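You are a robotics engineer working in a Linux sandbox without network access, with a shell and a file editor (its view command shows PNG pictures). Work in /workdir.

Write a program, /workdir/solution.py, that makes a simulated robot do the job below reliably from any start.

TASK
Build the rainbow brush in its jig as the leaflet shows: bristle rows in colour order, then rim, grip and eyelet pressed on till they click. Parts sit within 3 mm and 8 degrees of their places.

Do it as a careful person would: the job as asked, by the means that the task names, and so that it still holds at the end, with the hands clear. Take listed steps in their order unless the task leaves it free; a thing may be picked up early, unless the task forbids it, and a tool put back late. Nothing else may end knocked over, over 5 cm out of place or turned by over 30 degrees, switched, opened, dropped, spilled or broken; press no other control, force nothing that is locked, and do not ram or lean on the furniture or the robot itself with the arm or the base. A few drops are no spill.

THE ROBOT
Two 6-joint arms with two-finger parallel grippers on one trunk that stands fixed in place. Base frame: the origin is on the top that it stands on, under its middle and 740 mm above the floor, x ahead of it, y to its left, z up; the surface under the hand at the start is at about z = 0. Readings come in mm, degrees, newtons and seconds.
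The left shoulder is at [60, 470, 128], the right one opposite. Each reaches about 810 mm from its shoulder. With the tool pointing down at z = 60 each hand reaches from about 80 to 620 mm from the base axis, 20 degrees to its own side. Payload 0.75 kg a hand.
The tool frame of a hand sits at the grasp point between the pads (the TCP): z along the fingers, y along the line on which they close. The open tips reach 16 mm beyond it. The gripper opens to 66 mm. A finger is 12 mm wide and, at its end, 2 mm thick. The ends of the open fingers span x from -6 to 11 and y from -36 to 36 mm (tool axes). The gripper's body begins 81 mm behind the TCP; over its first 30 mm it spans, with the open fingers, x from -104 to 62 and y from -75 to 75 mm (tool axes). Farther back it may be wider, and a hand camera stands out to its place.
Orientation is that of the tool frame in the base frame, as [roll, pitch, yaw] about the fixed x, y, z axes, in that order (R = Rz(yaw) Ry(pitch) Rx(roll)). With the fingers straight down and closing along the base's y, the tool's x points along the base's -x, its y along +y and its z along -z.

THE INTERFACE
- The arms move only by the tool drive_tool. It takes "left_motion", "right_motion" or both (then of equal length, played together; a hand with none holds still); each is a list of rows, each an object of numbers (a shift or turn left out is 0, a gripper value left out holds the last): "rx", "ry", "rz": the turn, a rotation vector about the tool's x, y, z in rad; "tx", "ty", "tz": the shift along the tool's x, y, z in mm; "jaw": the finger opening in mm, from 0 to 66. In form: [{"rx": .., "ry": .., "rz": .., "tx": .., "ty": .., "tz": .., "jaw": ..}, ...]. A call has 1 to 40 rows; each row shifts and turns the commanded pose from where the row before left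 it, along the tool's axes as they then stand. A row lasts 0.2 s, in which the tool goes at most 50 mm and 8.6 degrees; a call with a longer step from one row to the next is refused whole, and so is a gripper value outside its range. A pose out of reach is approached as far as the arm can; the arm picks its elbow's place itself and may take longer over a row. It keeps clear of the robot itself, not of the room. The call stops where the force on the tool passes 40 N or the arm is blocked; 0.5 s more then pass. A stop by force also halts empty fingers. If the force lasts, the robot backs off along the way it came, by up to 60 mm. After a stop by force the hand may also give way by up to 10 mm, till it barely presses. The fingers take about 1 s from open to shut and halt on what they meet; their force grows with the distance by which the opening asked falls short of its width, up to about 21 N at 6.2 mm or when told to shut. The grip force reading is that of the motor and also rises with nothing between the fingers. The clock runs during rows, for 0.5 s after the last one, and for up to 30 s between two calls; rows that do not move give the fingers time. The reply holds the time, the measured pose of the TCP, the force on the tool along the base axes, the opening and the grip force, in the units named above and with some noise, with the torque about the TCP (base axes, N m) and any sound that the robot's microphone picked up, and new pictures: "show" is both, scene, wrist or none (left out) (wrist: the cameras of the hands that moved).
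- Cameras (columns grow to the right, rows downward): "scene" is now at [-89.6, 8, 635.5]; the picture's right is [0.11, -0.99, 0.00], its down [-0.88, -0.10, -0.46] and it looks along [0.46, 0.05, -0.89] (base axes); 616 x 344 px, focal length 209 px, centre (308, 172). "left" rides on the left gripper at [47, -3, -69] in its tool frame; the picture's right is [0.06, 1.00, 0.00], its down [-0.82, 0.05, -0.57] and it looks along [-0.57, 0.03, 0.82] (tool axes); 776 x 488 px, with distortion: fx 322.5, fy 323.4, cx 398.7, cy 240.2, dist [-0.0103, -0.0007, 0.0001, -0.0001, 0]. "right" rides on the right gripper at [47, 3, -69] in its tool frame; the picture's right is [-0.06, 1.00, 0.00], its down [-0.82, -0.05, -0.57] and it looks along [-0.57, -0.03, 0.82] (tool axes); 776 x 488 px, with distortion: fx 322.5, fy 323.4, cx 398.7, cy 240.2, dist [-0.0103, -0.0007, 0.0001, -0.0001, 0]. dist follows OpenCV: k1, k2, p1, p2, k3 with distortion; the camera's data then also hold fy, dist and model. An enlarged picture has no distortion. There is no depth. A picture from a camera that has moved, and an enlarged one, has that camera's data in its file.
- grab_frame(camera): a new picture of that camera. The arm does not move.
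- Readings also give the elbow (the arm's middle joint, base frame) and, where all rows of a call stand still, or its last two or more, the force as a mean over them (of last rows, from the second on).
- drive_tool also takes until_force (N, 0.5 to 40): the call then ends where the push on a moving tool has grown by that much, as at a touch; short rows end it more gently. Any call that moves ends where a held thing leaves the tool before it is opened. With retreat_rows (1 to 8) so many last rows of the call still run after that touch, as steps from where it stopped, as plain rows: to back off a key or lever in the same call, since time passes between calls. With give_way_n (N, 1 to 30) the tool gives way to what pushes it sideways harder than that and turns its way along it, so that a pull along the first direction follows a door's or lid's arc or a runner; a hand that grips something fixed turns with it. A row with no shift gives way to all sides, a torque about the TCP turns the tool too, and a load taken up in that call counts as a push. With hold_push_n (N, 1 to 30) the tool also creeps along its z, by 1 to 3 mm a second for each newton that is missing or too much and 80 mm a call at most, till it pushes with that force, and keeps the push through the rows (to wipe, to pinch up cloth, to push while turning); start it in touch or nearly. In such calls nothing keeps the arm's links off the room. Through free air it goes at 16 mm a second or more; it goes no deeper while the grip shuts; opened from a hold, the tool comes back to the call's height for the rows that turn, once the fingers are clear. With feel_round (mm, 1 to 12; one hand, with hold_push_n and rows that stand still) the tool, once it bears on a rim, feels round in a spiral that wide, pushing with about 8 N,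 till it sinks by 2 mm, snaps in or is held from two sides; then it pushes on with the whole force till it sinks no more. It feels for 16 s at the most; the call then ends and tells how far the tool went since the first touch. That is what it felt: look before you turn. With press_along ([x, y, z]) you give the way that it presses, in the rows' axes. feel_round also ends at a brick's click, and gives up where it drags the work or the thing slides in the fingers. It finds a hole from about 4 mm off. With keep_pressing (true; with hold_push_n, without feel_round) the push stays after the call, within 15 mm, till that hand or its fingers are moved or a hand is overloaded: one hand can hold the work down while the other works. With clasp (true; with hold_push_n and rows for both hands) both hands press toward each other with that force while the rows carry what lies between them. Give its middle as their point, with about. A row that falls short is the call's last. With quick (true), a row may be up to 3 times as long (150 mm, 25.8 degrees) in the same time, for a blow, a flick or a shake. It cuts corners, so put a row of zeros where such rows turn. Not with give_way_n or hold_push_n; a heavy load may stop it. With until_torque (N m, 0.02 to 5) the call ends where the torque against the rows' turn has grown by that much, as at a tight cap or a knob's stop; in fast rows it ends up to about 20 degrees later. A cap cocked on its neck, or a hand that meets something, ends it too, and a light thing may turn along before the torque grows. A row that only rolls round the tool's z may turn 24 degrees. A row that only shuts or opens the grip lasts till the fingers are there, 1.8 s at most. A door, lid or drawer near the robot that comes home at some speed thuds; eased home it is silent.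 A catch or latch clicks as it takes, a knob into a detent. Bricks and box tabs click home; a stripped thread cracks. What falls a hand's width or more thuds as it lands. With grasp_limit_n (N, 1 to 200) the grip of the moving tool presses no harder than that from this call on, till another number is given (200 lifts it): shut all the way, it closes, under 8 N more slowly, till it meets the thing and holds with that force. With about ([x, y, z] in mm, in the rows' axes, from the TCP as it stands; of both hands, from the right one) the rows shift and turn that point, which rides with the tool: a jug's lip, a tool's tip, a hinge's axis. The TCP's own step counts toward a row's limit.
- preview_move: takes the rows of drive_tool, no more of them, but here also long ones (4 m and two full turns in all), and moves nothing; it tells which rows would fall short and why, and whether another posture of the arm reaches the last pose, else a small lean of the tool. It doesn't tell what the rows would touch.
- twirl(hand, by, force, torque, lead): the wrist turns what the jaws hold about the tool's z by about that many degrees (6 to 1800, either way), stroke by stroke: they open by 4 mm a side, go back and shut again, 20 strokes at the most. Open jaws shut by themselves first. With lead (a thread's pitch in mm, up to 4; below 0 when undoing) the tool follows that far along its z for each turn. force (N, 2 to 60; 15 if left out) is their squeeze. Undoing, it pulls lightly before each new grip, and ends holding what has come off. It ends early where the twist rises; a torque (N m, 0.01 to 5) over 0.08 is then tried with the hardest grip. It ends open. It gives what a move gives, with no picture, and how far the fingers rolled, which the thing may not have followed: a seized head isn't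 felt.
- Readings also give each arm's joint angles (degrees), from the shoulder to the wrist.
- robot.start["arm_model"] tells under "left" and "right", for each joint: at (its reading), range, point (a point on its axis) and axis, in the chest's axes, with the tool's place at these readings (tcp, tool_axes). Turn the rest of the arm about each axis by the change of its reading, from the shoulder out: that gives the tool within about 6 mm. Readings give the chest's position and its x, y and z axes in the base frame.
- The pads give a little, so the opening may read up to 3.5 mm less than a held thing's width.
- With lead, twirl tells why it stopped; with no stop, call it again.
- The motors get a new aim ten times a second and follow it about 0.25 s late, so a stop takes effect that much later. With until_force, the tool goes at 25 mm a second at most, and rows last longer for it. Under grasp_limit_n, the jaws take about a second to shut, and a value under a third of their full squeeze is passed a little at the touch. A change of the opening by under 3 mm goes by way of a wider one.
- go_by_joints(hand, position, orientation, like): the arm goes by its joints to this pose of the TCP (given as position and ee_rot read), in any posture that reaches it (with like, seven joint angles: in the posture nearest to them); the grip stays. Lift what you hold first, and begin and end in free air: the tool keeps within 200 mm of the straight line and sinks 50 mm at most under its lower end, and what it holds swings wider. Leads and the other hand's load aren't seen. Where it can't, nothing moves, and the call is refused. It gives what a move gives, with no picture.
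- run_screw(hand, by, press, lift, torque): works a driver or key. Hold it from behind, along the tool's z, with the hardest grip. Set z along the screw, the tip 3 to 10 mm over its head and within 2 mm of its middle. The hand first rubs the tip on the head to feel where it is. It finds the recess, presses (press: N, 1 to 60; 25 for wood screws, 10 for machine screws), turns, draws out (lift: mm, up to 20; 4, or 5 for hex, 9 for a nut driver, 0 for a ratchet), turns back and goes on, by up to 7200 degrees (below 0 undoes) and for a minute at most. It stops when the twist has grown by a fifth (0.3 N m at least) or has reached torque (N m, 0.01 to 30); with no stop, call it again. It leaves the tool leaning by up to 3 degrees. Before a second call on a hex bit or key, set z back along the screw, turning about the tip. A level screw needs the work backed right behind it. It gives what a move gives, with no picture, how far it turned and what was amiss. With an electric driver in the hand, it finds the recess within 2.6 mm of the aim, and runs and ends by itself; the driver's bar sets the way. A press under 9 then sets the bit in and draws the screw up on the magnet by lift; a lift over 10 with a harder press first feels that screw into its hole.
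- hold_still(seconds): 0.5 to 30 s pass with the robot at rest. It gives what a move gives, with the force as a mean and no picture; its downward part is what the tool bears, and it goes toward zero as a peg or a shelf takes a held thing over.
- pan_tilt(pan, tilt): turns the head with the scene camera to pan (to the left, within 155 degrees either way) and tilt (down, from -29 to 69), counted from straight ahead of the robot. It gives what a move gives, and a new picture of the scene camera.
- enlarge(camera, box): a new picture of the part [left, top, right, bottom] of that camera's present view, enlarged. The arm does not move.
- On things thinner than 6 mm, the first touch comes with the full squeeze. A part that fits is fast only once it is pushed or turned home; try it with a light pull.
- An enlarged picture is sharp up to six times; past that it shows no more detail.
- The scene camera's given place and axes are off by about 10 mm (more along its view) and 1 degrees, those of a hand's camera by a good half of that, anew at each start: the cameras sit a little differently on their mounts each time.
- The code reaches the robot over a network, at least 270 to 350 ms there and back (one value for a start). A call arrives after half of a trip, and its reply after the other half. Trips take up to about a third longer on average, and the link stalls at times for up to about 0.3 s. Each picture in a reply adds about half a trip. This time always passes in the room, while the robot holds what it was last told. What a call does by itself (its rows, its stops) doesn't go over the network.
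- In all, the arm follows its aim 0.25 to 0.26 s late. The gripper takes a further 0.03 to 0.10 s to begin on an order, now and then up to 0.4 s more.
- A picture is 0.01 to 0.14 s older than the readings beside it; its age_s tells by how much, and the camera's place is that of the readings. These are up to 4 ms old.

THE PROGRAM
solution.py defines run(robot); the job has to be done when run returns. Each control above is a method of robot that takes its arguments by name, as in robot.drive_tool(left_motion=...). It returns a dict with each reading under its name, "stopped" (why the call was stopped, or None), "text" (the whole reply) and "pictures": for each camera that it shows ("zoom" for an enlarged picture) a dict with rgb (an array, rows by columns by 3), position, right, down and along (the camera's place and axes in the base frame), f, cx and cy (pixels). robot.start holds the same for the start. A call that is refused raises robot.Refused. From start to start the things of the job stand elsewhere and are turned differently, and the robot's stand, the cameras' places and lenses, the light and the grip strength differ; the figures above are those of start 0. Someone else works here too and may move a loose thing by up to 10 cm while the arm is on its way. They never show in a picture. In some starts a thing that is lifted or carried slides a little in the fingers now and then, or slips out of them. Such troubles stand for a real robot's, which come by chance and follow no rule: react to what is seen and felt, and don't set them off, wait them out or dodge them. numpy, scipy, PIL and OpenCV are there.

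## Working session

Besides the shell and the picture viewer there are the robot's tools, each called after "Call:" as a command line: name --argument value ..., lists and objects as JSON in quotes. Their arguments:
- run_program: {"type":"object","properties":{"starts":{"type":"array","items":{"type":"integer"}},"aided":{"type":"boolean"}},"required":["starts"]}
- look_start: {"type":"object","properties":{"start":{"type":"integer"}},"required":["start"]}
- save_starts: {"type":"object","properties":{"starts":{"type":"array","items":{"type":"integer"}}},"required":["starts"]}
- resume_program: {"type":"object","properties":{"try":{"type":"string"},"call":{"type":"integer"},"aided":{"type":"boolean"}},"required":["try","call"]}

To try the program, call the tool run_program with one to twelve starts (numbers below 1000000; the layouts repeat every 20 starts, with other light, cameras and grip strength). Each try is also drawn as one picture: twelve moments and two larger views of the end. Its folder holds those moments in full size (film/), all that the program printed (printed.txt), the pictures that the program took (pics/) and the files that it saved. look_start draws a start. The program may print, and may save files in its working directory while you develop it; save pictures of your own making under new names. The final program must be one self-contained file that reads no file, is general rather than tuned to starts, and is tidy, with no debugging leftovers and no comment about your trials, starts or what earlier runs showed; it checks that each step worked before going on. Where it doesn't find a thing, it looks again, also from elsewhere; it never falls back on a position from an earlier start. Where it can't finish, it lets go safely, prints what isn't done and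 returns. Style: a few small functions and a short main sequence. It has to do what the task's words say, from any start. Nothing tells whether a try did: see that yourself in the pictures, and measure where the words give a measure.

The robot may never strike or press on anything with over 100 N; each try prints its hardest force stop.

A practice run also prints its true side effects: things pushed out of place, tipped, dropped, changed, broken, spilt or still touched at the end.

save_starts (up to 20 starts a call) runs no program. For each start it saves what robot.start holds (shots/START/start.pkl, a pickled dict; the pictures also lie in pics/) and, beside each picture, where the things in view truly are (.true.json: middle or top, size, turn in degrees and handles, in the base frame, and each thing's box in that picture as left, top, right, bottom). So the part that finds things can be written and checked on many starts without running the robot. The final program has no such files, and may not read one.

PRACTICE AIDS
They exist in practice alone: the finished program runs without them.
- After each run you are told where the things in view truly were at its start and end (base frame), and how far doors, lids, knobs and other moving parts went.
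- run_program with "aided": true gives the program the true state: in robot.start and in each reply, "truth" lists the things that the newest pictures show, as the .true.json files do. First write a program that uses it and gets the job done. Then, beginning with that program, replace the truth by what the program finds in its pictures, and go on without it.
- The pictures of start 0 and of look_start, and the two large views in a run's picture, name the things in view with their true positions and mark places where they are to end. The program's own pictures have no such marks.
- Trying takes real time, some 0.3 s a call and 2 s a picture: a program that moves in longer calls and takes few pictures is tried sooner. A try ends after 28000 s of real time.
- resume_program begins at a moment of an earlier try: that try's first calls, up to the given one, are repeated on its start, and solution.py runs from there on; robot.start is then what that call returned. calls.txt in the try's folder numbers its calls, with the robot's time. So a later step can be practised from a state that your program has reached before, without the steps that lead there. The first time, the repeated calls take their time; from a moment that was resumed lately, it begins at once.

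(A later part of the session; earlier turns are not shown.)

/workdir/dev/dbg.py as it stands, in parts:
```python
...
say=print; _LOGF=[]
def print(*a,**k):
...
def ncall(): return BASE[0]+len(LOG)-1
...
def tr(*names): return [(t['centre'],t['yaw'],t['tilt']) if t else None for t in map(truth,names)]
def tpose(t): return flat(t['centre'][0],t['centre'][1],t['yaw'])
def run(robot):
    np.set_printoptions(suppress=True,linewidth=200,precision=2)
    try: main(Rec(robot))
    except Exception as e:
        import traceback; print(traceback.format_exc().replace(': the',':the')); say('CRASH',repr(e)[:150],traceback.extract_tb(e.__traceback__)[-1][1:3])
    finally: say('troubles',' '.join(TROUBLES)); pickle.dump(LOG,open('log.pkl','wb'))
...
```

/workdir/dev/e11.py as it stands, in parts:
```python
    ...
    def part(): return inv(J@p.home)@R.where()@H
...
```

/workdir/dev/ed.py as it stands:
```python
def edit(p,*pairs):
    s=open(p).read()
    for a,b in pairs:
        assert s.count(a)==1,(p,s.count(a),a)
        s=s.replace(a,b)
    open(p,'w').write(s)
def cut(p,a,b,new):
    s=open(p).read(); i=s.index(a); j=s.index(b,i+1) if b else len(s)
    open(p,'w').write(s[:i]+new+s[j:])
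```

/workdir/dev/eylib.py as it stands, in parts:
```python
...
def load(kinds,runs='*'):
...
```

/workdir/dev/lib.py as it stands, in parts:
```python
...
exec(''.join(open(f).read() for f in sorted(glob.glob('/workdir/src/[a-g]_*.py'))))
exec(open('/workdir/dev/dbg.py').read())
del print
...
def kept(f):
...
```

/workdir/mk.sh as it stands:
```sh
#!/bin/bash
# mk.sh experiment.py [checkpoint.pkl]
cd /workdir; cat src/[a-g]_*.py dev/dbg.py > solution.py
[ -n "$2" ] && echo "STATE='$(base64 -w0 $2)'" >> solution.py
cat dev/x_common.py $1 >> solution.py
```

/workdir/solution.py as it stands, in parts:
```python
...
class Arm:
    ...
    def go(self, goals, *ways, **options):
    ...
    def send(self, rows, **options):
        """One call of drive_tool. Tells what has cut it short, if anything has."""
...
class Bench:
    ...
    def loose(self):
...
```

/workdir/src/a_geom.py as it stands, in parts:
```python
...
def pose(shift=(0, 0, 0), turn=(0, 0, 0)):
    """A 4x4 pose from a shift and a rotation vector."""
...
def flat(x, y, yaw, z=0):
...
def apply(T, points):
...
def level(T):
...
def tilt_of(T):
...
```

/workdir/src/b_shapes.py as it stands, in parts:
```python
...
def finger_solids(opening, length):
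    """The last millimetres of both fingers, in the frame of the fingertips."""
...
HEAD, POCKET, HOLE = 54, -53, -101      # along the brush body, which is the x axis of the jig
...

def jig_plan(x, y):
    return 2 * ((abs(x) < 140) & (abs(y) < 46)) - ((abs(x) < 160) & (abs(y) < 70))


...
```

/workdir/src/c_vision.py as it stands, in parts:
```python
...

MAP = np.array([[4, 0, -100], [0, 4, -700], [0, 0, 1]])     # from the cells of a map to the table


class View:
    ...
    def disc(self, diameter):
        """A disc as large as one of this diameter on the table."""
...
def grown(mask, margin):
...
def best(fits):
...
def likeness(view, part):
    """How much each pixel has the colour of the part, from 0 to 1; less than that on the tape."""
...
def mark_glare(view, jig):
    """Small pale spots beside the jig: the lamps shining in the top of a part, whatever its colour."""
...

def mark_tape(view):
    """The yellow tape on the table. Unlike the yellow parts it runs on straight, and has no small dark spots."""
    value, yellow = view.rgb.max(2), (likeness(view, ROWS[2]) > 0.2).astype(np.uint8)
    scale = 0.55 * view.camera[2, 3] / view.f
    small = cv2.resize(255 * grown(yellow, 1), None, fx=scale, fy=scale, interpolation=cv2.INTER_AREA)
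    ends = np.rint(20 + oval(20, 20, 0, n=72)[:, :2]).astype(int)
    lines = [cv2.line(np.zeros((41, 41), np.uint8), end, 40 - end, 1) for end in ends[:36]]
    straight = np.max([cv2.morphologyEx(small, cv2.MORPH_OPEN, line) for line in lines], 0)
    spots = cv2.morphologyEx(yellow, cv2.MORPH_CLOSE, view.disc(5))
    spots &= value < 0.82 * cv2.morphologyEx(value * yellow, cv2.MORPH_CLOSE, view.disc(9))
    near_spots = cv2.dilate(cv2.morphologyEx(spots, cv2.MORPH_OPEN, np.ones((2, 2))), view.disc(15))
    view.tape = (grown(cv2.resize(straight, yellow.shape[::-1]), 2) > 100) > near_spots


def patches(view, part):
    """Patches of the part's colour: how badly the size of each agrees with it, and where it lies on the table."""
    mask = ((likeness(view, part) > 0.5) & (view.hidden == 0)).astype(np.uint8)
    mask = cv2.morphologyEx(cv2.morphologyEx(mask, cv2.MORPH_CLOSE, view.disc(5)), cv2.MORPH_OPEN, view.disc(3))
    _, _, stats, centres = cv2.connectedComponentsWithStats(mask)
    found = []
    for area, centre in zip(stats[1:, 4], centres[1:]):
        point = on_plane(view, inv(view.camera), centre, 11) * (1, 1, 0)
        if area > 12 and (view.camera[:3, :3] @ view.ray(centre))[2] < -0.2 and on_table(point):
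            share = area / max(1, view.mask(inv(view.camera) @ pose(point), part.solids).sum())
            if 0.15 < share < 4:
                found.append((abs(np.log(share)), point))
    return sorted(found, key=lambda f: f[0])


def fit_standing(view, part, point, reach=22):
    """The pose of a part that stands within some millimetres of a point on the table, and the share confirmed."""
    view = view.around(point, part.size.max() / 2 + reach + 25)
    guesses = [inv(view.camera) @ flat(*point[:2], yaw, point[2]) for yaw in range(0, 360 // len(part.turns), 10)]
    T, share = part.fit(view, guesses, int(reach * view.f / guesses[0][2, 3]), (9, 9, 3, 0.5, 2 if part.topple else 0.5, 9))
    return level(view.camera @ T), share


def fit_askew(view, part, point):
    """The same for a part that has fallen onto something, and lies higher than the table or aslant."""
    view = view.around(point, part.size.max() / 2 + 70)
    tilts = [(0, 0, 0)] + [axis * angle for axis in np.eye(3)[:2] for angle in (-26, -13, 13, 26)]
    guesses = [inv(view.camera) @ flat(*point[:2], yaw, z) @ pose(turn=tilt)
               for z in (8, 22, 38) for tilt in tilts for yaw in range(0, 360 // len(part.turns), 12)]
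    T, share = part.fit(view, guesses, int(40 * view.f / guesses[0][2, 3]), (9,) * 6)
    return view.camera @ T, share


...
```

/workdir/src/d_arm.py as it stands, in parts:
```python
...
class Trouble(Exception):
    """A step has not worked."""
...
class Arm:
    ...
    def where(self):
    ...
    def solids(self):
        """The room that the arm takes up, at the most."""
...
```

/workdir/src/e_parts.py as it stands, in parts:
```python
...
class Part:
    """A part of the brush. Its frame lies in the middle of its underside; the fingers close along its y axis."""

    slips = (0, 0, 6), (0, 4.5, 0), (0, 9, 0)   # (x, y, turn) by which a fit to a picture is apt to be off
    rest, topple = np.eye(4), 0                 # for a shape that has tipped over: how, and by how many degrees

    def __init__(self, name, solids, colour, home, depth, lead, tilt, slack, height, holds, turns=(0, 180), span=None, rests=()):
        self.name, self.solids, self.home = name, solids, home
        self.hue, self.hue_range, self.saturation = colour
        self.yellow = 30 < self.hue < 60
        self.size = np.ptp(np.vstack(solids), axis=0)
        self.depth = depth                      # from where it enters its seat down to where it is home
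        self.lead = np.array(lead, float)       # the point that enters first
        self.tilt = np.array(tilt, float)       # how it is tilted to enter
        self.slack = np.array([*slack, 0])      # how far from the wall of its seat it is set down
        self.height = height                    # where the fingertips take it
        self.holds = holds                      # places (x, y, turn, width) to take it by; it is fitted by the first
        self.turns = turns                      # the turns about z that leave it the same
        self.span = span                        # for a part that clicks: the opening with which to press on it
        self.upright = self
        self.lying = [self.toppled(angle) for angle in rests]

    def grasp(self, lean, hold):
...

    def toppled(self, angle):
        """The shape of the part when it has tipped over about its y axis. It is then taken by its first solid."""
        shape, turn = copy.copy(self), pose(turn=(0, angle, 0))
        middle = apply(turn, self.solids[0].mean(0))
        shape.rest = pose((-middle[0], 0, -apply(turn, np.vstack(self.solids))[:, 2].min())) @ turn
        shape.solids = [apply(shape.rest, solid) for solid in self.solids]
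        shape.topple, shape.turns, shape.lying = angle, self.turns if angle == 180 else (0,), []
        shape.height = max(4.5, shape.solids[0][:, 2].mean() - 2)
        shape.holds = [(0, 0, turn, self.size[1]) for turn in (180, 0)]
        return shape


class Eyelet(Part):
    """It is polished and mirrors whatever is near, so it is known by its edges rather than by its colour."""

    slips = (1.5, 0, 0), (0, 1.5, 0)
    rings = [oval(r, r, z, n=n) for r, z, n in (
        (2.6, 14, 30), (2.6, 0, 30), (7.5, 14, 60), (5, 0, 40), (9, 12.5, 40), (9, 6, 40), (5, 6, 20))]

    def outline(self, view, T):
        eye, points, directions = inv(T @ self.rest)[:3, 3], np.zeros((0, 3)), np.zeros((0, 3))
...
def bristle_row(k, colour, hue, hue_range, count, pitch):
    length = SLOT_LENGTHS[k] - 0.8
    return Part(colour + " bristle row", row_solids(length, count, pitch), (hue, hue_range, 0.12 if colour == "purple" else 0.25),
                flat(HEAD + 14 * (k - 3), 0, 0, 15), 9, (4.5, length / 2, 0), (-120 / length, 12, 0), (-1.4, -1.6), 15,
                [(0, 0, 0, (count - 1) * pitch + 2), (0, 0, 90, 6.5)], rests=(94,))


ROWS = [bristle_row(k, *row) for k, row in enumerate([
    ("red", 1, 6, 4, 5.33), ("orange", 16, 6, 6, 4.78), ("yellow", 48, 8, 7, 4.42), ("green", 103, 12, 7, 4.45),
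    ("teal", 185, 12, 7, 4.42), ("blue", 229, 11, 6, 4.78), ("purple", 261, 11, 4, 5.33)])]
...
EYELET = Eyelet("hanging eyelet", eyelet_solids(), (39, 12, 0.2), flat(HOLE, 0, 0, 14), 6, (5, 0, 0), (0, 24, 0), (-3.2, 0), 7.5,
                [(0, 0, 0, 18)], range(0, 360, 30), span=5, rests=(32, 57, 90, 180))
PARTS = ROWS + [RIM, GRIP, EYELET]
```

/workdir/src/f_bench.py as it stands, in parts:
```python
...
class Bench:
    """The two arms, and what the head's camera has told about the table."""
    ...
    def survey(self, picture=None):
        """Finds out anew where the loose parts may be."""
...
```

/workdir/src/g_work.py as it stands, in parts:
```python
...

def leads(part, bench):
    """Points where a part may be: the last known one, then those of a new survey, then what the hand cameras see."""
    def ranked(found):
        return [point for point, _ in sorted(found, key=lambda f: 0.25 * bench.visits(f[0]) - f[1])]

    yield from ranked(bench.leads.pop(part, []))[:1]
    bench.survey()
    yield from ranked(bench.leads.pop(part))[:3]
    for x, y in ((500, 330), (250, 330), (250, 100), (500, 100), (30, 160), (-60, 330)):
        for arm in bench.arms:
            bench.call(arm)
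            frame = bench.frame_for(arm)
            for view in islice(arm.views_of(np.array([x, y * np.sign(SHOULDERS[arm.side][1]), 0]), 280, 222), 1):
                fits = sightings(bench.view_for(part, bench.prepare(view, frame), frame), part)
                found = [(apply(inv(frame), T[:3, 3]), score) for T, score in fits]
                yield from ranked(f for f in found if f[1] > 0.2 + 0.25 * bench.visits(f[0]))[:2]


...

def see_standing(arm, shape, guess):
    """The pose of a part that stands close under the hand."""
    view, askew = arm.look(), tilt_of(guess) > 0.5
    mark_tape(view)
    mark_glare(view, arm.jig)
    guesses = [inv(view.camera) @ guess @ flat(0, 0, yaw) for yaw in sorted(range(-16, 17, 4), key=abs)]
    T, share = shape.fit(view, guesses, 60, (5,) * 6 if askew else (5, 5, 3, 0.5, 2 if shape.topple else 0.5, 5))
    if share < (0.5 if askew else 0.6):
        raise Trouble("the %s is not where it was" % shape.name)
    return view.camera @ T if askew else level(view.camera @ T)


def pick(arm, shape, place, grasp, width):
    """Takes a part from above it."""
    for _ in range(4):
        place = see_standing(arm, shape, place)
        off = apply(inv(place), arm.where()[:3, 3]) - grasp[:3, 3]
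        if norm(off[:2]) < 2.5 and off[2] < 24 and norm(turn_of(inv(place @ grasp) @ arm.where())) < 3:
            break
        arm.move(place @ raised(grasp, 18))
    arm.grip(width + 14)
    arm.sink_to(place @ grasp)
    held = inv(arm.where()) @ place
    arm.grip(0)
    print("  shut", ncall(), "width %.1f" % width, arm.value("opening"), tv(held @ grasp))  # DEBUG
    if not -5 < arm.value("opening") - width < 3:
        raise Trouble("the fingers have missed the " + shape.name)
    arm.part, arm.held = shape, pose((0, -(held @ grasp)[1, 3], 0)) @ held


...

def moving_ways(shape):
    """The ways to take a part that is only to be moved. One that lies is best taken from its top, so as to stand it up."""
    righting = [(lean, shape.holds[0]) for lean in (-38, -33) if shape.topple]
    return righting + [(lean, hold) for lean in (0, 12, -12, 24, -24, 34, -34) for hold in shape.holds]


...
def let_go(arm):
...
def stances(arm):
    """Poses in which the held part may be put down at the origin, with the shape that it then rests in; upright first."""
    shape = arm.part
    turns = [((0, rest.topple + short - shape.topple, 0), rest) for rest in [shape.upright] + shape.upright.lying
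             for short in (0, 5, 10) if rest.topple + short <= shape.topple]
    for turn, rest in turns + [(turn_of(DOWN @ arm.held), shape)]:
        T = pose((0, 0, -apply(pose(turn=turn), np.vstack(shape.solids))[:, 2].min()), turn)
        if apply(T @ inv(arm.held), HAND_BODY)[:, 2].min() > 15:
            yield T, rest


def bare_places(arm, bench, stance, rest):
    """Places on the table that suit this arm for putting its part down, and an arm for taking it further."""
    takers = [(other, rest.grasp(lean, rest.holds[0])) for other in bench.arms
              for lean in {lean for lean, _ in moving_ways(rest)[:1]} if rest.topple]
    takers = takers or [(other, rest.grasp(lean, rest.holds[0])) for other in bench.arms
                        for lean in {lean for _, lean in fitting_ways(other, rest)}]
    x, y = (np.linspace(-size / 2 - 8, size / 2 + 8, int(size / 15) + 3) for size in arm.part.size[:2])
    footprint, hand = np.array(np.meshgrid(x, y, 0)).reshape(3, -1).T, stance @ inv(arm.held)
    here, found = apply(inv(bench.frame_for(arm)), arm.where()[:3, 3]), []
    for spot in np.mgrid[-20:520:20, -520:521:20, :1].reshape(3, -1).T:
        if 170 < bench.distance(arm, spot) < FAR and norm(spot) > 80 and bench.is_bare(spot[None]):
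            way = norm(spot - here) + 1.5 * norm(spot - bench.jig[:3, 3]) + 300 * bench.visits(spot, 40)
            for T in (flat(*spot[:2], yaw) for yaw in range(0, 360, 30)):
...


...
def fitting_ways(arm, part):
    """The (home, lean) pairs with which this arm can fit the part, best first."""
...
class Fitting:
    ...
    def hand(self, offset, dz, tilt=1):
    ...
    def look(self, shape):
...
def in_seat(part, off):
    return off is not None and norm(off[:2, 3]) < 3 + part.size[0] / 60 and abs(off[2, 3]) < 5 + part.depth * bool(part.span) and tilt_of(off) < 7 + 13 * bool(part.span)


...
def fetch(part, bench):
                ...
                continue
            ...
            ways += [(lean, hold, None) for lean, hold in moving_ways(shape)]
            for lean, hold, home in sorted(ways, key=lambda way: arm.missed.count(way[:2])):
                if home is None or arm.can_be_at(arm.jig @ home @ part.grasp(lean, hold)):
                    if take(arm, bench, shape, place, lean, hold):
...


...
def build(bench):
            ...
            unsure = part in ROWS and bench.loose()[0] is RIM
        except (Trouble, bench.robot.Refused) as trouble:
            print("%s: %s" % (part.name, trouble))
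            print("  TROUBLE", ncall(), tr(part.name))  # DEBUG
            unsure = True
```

View /workdir/v/a.jpg

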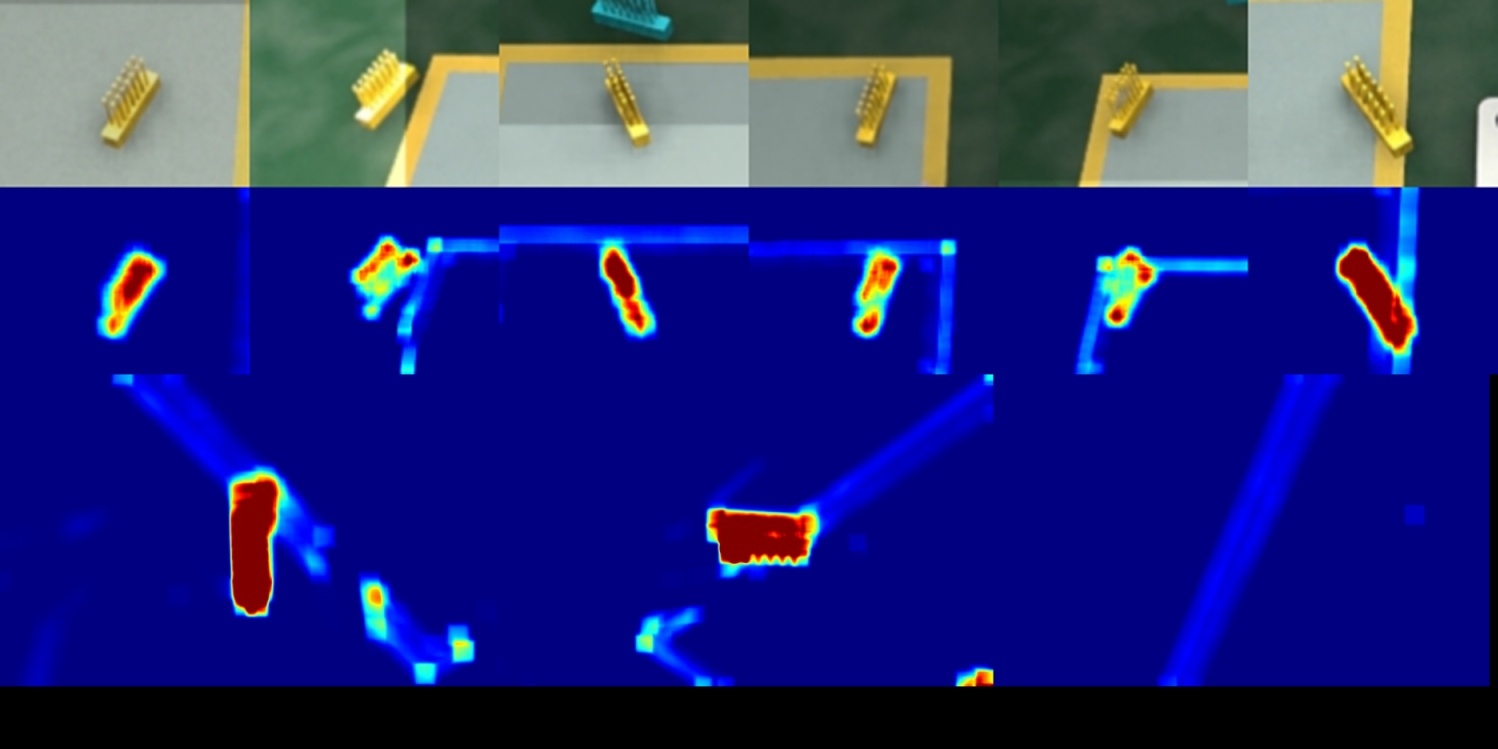

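```bash
cd /workdir && python3 - <<'E'
exec(open('dev/ed.py').read())
cut('src/c_vision.py','def mark_tape(view):','def patches(','''def mark_tape(view):
    """The yellow tape on the table. Unlike the yellow parts it has no fine detail."""
    yellow = (np.maximum(likeness(view, ROWS[2]), likeness(view, EYELET)) > 0.2).astype(np.uint8)
    rgb = np.clip(view.rgb, 0, 255).astype(np.uint8)
    fine = cv2.absdiff(rgb, cv2.medianBlur(rgb, max(5, len(view.disc(5))))).max(2) * yellow
    detail = cv2.blur(fine.astype(np.float32), view.disc(7).shape) > 8
    view.tape = grown(yellow, 2) > cv2.dilate(detail.astype(np.uint8), view.disc(10))


''')
E
cat > dev/sv3.py <<'E'
exec(open('/workdir/dev/lib.py').read())
_p=print; print=lambda *a,**k:0
Bench.park=lambda *a,**k:0
for d,pic,bd,T in pickle.load(open('/tmp/surveys.pkl','rb'))[int(sys.argv[1])::2]:
    b=Bench.__new__(Bench); b.__dict__.update(bd); b.survey(pic); out=[]
    for p in PARTS:
        e=[norm(l[0][:2]-T[p.name][:2]) for l in b.leads[p]]; k=[i for i,x in enumerate(e) if x<25]
        if not k or k[0]: out.append('%s:rank %s'%(p.name[:6],k[:1]))
        elif p.yellow: sc=[l[1] for l,x in zip(b.leads[p],e) if x>=25]; out.append('%s %.2f/%.2f e%.0f n%d'%(p.name[:3],b.leads[p][0][1],max(sc+[-1]),e[0],len(e)))
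    _p(d,out,flush=True)
E
python3 dev/sv3.py 0 > /tmp/a.txt & python3 dev/sv3.py 1 > /tmp/b.txt; wait; sort /tmp/a.txt /tmp/b.txt; python3 dev/t1.py
```

```text
040_start100 ['yel 0.74/-0.03 e2 n2', 'han 0.68/0.57 e1 n10']
040_start102 ['yel 0.73/-1.00 e2 n1', 'han 0.83/0.52 e2 n4']
040_start105 ['yel 0.48/0.21 e7 n3', 'han 0.75/0.61 e3 n6']
040_start109 ['yel 0.67/0.08 e7 n2', 'han 0.76/0.61 e2 n10']
041_start103 ['yel 0.77/-0.21 e3 n3', 'han 0.85/0.65 e1 n10']
041_start106 ['yel 0.49/0.09 e3 n3', 'han 0.81/0.61 e1 n10']
041_start107 ['yel 0.91/-0.11 e4 n2', 'han 0.94/0.81 e3 n10']
041_start108 ['yel 0.39/-0.03 e2 n2', 'han 0.85/0.50 e1 n6']
041_start110 ['yel 0.56/-0.06 e0 n3', 'hangin:rank [1]']
041_start111 ['yel 0.43/0.07 e1 n2', 'han 0.72/0.53 e4 n8']
041_start112 ['yel 0.49/0.07 e9 n4', 'han 0.85/0.48 e1 n10']
041_start113 ['yel 0.68/0.32 e0 n2', 'han 0.76/0.60 e1 n9']
041_start114 ['yel 0.96/-0.20 e0 n2', 'han 0.73/0.57 e1 n4']
041_start115 ['yel 0.76/0.13 e1 n4', 'han 0.78/0.60 e3 n10']
041_start116 ['yel 0.68/0.16 e3 n2', 'han 0.69/0.62 e2 n5']
041_start117 ['yel 0.68/0.09 e0 n3', 'han 0.79/0.58 e0 n10']
043_start118 ['yel 0.77/0.20 e3 n5', 'han 0.60/0.49 e6 n10']
043_start119 ['yel 0.79/0.02 e2 n2', 'han 0.81/0.61 e4 n9']
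043_start120 ['yel 0.92/-0.01 e2 n3', 'han 0.74/0.61 e3 n6']
043_start121 ['yel 0.85/0.02 e2 n2', 'han 0.72/0.45 e0 n7']
043_start122 ['yel 0.67/0.09 e7 n2', 'han 0.71/0.48 e5 n10']
043_start123 ['yel 0.70/0.02 e3 n5', 'han 0.92/0.67 e2 n10']
043_start124 ['yel 0.63/0.21 e4 n4', 'han 0.85/0.70 e3 n9']
043_start127 ['yel 0.98/0.03 e2 n2', 'han 0.84/0.71 e1 n3']
519 ['0.68', '0.50', '0.54', '0.11']
[331.2 170.3  -3.8   0.    0.   50.5]
523 ['0.84', '0.11', '0.88', '0.17']
[321.4 177.8  -3.9  -2.2   1.   50.6]
553 ['0.70', '0.46', '0.43', '0.10']
[331.1 170.6  -3.    0.    0.   50.4]
597 ['0.10', '0.05', '0.08', '0.47']
[ 298.1 -312.8   34.8   -1.4    7.1  179.3]
626 ['0.71', '0.46', '0.45', '0.11']
[330.7 170.6  -2.5   0.    0.   50.5]
630 ['0.85', '0.15', '0.93', '0.10']
[319.8 179.6  -5.6  -1.5   1.2  50.9]
```

```bash
cd /workdir && python3 - <<'E'
exec(open('dev/ed.py').read())
edit('src/e_parts.py',
('''    rest, topple = np.eye(4), 0                 # for a shape that has tipped over: how, and by how many degrees
''','''    rest, topple, endwise = np.eye(4), 0, False     # for a shape that has tipped over: how, by how much and which way
'''),
('self.lying = [self.toppled(angle) for angle in rests]','self.lying = [self.toppled(*rest) for rest in rests]'),
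('rests=(94,))','rests=((94,), (108, True)))'),
('rests=(32, 57, 90, 180))','rests=((32,), (57,), (90,), (180,)))'))
cut('src/e_parts.py','    def toppled(self','class Eyelet','''    def toppled(self, angle, endwise=False):
        """The shape of the part when it has tipped over, with its top towards x. It is taken by its first solid, or lengthwise."""
        shape, turn = copy.copy(self), pose(turn=(0, angle, 0)) @ flat(0, 0, 90 * endwise)
        middle = apply(turn, self.solids[0].mean(0))
        shape.rest = pose((-middle[0], 0, -apply(turn, np.vstack(self.solids))[:, 2].min())) @ turn
        shape.solids = [apply(shape.rest, solid) for solid in self.solids]
        shape.topple, shape.endwise, shape.turns, shape.lying = angle, endwise, self.turns if angle == 180 else (0,), []
        shape.height = max(4.5, shape.solids[0][:, 2].mean() - 2)
        low, high = np.vstack(shape.solids).min(0), np.vstack(shape.solids).max(0)
        shape.holds = [(0, 0, turn, high[1] - low[1]) for turn in (180, 0)]
        shape.holds += [((low[0] + high[0]) / 2, 0, turn, high[0] - low[0]) for turn in (90, -90) if 85 < angle < 100]
        return shape


''')
edit('src/b_shapes.py',('''def jig_plan(x, y):''','''def jig_height(x, y):
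    """Roughly how high the jig and the brush stand."""
    brush = (abs((x - HEAD) / 65) ** 3 + abs(y / 32) ** 3 < 1) | ((abs(x + 60) < 59) & (abs(y) < 17))
    return np.where(brush, 22, 8 * ((abs(x) < 142) & (abs(y) < 48)))


def jig_plan(x, y):'''))
cut('src/g_work.py','def see_standing(','def pick(','''def see_standing(arm, shape, guess):
    """The pose of a part that stands close under the hand."""
    view, fits = arm.look(), [(guess, 0)]
    mark_tape(view)
    mark_glare(view, arm.jig)
    guesses = [inv(view.camera) @ guess @ flat(0, 0, yaw) for yaw in sorted(range(-16, 17, 4), key=abs)]
    if tilt_of(guess) < 0.5:
        T, share = shape.fit(view, guesses, 60, (5, 5, 3, 0.5, 2 if shape.topple else 0.5, 5))
        fits.append((level(view.camera @ T), share))
    if best(fits)[1] < 0.7:
        T, share = shape.fit(view, [T @ pose(turn=tilt) for tilt in TILTS for T in guesses[:3]], 60, (5,) * 6)
        fits.append((view.camera @ T, share - 0.12 * (len(fits) > 1)))
    if best(fits)[1] < 0.55:
        raise Trouble("the %s is not where it was" % shape.name)
    return best(fits)[0]


''')
edit('src/c_vision.py',
('''    tilts = [(0, 0, 0)] + [axis * angle for axis in np.eye(3)[:2] for angle in (-26, -13, 13, 26)]
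''',''),('for tilt in tilts for yaw','for tilt in TILTS for yaw'),
('''# from the cells of a map to the table
''','''# from the cells of a map to the table
TILTS = [(0, 0, 0)] + [axis * angle for axis in np.eye(3)[:2] for angle in (-26, -13, 13, 26)]
'''))
edit('src/g_work.py',
('''def moving_ways(shape):''','''def fouling(arm, T, width):
    """How deep the open fingers would reach into the jig or the brush at a pose, in steps of 4 mm."""
    x, y, z = apply(inv(level(arm.jig)) @ T, np.vstack(finger_solids(width + 14, 10))).T
    return max(0, np.max(jig_height(x, y) - z)) // 4


def moving_ways(shape):'''),
('''            for lean, hold, home in sorted(ways, key=lambda way: arm.missed.count(way[:2])):
''','''            ways.sort(key=lambda way: arm.missed.count(way[:2]) + fouling(arm, place @ shape.grasp(*way[:2]), way[1][3]))
            for lean, hold, home in ways:
'''),
('''             for short in (0, 5, 10) if rest.topple + short <= shape.topple]
''','''             for short in range(0, 30 if shape.endwise else 15, 5)
             if rest.topple + short <= shape.topple and (rest.endwise == shape.endwise or not rest.topple)]
'''),
('''    x, y = (np.linspace(-size / 2 - 8, size / 2 + 8, int(size / 15) + 3) for size in arm.part.size[:2])
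''','''    sizes = 2 * abs(apply(stance, np.vstack(arm.part.solids))).max(0)
    x, y = (np.linspace(-size / 2 - 8, size / 2 + 8, int(size / 15) + 3) for size in sizes[:2])
'''),
('''    takers = [(other, rest.grasp(lean, rest.holds[0])) for other in bench.arms
              for lean in {lean for lean, _ in moving_ways(rest)[:1]} if rest.topple]
    takers = takers or [(other, rest.grasp(lean, rest.holds[0])) for other in bench.arms
                        for lean in {lean for _, lean in fitting_ways(other, rest)}]
''','''    lands = level(stance @ arm.part.rest @ inv(rest.rest))
    takers = [(other, lands @ rest.grasp(lean, rest.holds[0])) for other in bench.arms
              for lean in ({RIGHTING[0]} if rest.topple else {lean for _, lean in fitting_ways(other, rest)})]
'''),
('for lean in (-38, -33) if shape.topple]','for lean in RIGHTING if shape.topple]'),
('''def leads(part, bench):''','''RIGHTING = -38, -33     # the leans of the hand with which a lying part is taken so as to stand it up


def leads(part, bench):'''),
('''    return off is not None and norm(off[:2, 3]) < 3 + part.size[0] / 60 and abs(off[2, 3]) < 5 + part.depth * bool(part.span) and tilt_of(off) < 7 + 13 * bool(part.span)
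''','''    """Whether a part sits in its seat. One that has yet to click may stand proud and aslant."""
    height, tilt = (5 + part.depth, 20) if part.span else (5, 7)
    return off is not None and norm(off[:2, 3]) < 3 + part.size[0] / 60 and abs(off[2, 3]) < height and tilt_of(off) < tilt
'''))
E
cat > dev/t1.py <<'E'
exec(open('/workdir/dev/lib.py').read())
import time
ims=[]
fs=sorted(glob.glob('runs/043_*/f*.pkl'))
last=None
for f in fs[int(sys.argv[1])::2]:
    v=kept(f); v.tape=0*v.grey; t=v.truth
    if norm(np.array(t['centre'][:2])-v.point[:2])>45: continue
    key=(f[:18],tuple(t['centre']),tuple(v.camera[:3,3].round(-1)))
    if key==last: continue
    last=key; part=v.part; mark_tape(v); mark_glare(v,v.jig); fits=[]; t0=time.time()
    for fit, doubt in ((fit_standing, 0), (fit_askew, 0.12)):
        for shape in [part] + part.lying:
            if not fits or best(fits)[1] < 0.75:
                place, share = fit(v, shape, v.point); fits.append(((shape, place), share - doubt - 0.12 * (shape is not part and part is EYELET)))
    (s,p),sh=best(fits); tl=tilt_of(p@s.rest)
    if abs(tl-t['tilt'])>6 or sh<0.6 or len(fits)>3: print(f[9:],part.name[:6],' '.join('%.2f'%x[1] for x in fits),'->',s.topple,'tilt %.0f'%tl,'true',t['tilt'],t['centre'],'%.0fs'%(time.time()-t0),flush=True)
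E
python3 dev/t1.py 0 > /tmp/a.txt & python3 dev/t1.py 1 > /tmp/b.txt; wait; sort /tmp/a.txt /tmp/b.txt | cut -c1-150
```

```text
start121/f0781.pkl purple 0.15 0.67 0.46 0.02 0.86 -> 94 tilt 99 true 99 [306.0, 3.0, 7.0] 3s
start122/f0369.pkl orange 0.19 0.06 0.27 0.25 -0.02 0.04 -> 108 tilt 108 true 99 [238.0, -106.0, 8.0] 5s
start123/f0940.pkl brush  0.80 -> 0 tilt 0 true 14 [252.0, -112.0, 12.0] 0s
start123/f0972.pkl brush  0.81 -> 0 tilt 0 true 14 [252.0, -112.0, 12.0] 0s
start127/f0229.pkl orange 0.26 0.36 0.14 0.24 0.86 -> 94 tilt 94 true 93 [374.0, -126.0, 10.0] 4s
start127/f0240.pkl orange 0.15 0.31 0.24 -0.01 0.81 -> 94 tilt 93 true 93 [374.0, -126.0, 10.0] 4s
start127/f0261.pkl orange 0.29 0.38 0.10 0.15 0.85 -> 94 tilt 94 true 93 [374.0, -126.0, 10.0] 4s
start127/f0271.pkl orange 0.16 0.33 0.19 -0.02 0.82 -> 94 tilt 93 true 93 [374.0, -126.0, 10.0] 4s
start127/f0397.pkl orange 0.16 0.31 0.19 0.01 0.81 -> 94 tilt 93 true 93 [374.0, -126.0, 10.0] 4s
start127/f0541.pkl orange 0.17 0.30 0.17 0.04 0.80 -> 94 tilt 93 true 93 [374.0, -126.0, 10.0] 4s
start127/f0962.pkl orange 0.31 0.39 0.13 0.26 0.86 -> 94 tilt 94 true 93 [374.0, -126.0, 10.0] 4s
start127/f0973.pkl orange 0.18 0.29 0.19 0.01 0.82 -> 94 tilt 93 true 93 [374.0, -126.0, 10.0] 3s
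start127/f1106.pkl orange 0.31 0.39 0.19 0.25 0.83 -> 94 tilt 94 true 93 [374.0, -126.0, 10.0] 4s
start127/f1117.pkl orange 0.16 0.30 0.19 0.03 0.82 -> 94 tilt 93 true 93 [374.0, -126.0, 10.0] 3s
start127/f1250.pkl orange 0.19 0.14 0.17 0.26 0.84 -> 94 tilt 94 true 93 [374.0, -126.0, 10.0] 4s
start127/f1261.pkl orange 0.16 0.27 0.19 0.01 0.80 -> 94 tilt 93 true 93 [374.0, -126.0, 10.0] 3s
```

```bash
cd /workdir && python3 - <<'E'
exec(open('dev/ed.py').read())
edit('src/c_vision.py',
('''    return level(view.camera @ T), share


def fit_askew''','''    place = level(view.camera @ T)
    return place, share - 0.03 * max(0, abs(place[2, 3] - point[2]) - 4)


def fit_askew'''))
edit('src/g_work.py',
('''        except (Trouble, bench.robot.Refused) as trouble:
            print("%s: %s" % (part.name, trouble))
            print("  TROUBLE", ncall(), tr(part.name))  # DEBUG
            unsure = True
''','''        except Exception as trouble:
            print("Trying the %s again: %s" % (part.name, trouble))
            print("  TROUBLE", ncall(), tr(part.name)); odd(trouble)  # DEBUG
            unsure = True


def give_up_parts(bench):
    """Lowers what is still held till it touches, and lets it go."""
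    for arm in bench.arms:
        if arm.part:
            arm.send([{"tz": 5}] * int(np.clip(arm.where()[2, 3] / 5, 1, 40)), until_force=8)
            let_go(arm)


def attempt(bench, *steps):
    """Takes the steps one after the other, up to the first that fails."""
    try:
        for step in steps:
            step(bench)
    except Exception as trouble:
        print("Stopped:", trouble)
        odd(trouble)  # DEBUG


def run(robot):
    bench = Bench(robot)
    attempt(bench, Bench.set_up, build)
    attempt(bench, make_safe)
    attempt(bench, give_up_parts, Bench.park)
    missing = [part.name for part in bench.loose()]
    print("Not fitted: " + ", ".join(missing) if missing else "The brush is built.")
    say("fitted", len(bench.fitted), "calls", ncall())  # DEBUG
'''))
edit('dev/dbg.py',('''def run(robot):''','''final_run=globals().get('run')
def odd(e):
    if not isinstance(e,Trouble):
        import traceback; print(traceback.format_exc()); say('ODD',ncall(),repr(e)[:150],traceback.extract_tb(e.__traceback__)[-1][1:3])
def run(robot):'''))
E
echo 'main=final_run' > dev/e27.py; ./mk.sh dev/e27.py; python3 -c "
import ast;ast.parse(open('solution.py').read())"; python3 - <<'E'
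exec(open('/workdir/dev/lib.py').read())
for f in sorted(glob.glob('runs/043_start119/f*.pkl'))[-4:]+['runs/043_start123/f0940.pkl']:
    v=kept(f); v.tape=0*v.grey; t=v.truth; part=v.part; mark_glare(v,v.jig)
    print(f,t['tilt'],['%.2f'%fit_standing(v,s,v.point)[1] for s in [part]+part.lying],'%.2f'%fit_askew(v,part,v.point)[1])
for p in PARTS:
    for s in p.lying: print(p.name,s.topple,round(s.height,1),np.round(s.holds,1).tolist()) if p in (ROWS[0],EYELET) else 0
E
```

```text
runs/043_start119/f1093.pkl 110 ['0.43', '0.05', '0.95'] 0.35
runs/043_start119/f1226.pkl 110 ['0.17', '0.35', '0.92'] 0.18
runs/043_start119/f1230.pkl 110 ['0.27', '0.16', '0.99'] 0.39
runs/043_start119/f1240.pkl 110 ['0.33', '0.23', '0.93'] 0.50
runs/043_start123/f0940.pkl 14 ['0.68'] 0.88
red bristle row 94 4.5 [[0.0, 0.0, 180.0, 29.0], [0.0, 0.0, 0.0, 29.0], [9.5, 0.0, 90.0, 28.4], [9.5, 0.0, -90.0, 28.4]]
red bristle row 108 13.6 [[0.0, 0.0, 180.0, 9.0], [0.0, 0.0, 0.0, 9.0]]
hanging eyelet 32 9.8 [[0.0, 0.0, 180.0, 18.0], [0.0, 0.0, 0.0, 18.0]]
hanging eyelet 57 8.2 [[0.0, 0.0, 180.0, 18.0], [0.0, 0.0, 0.0, 18.0]]
hanging eyelet 90 7.0 [[0.0, 0.0, 180.0, 18.0], [0.0, 0.0, 0.0, 18.0], [-3.8, 0.0, 90.0, 14.0], [-3.8, 0.0, -90.0, 14.0]]
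hanging eyelet 180 4.5 [[0.0, 0.0, 180.0, 18.0], [0.0, 0.0, 0.0, 18.0]]
```

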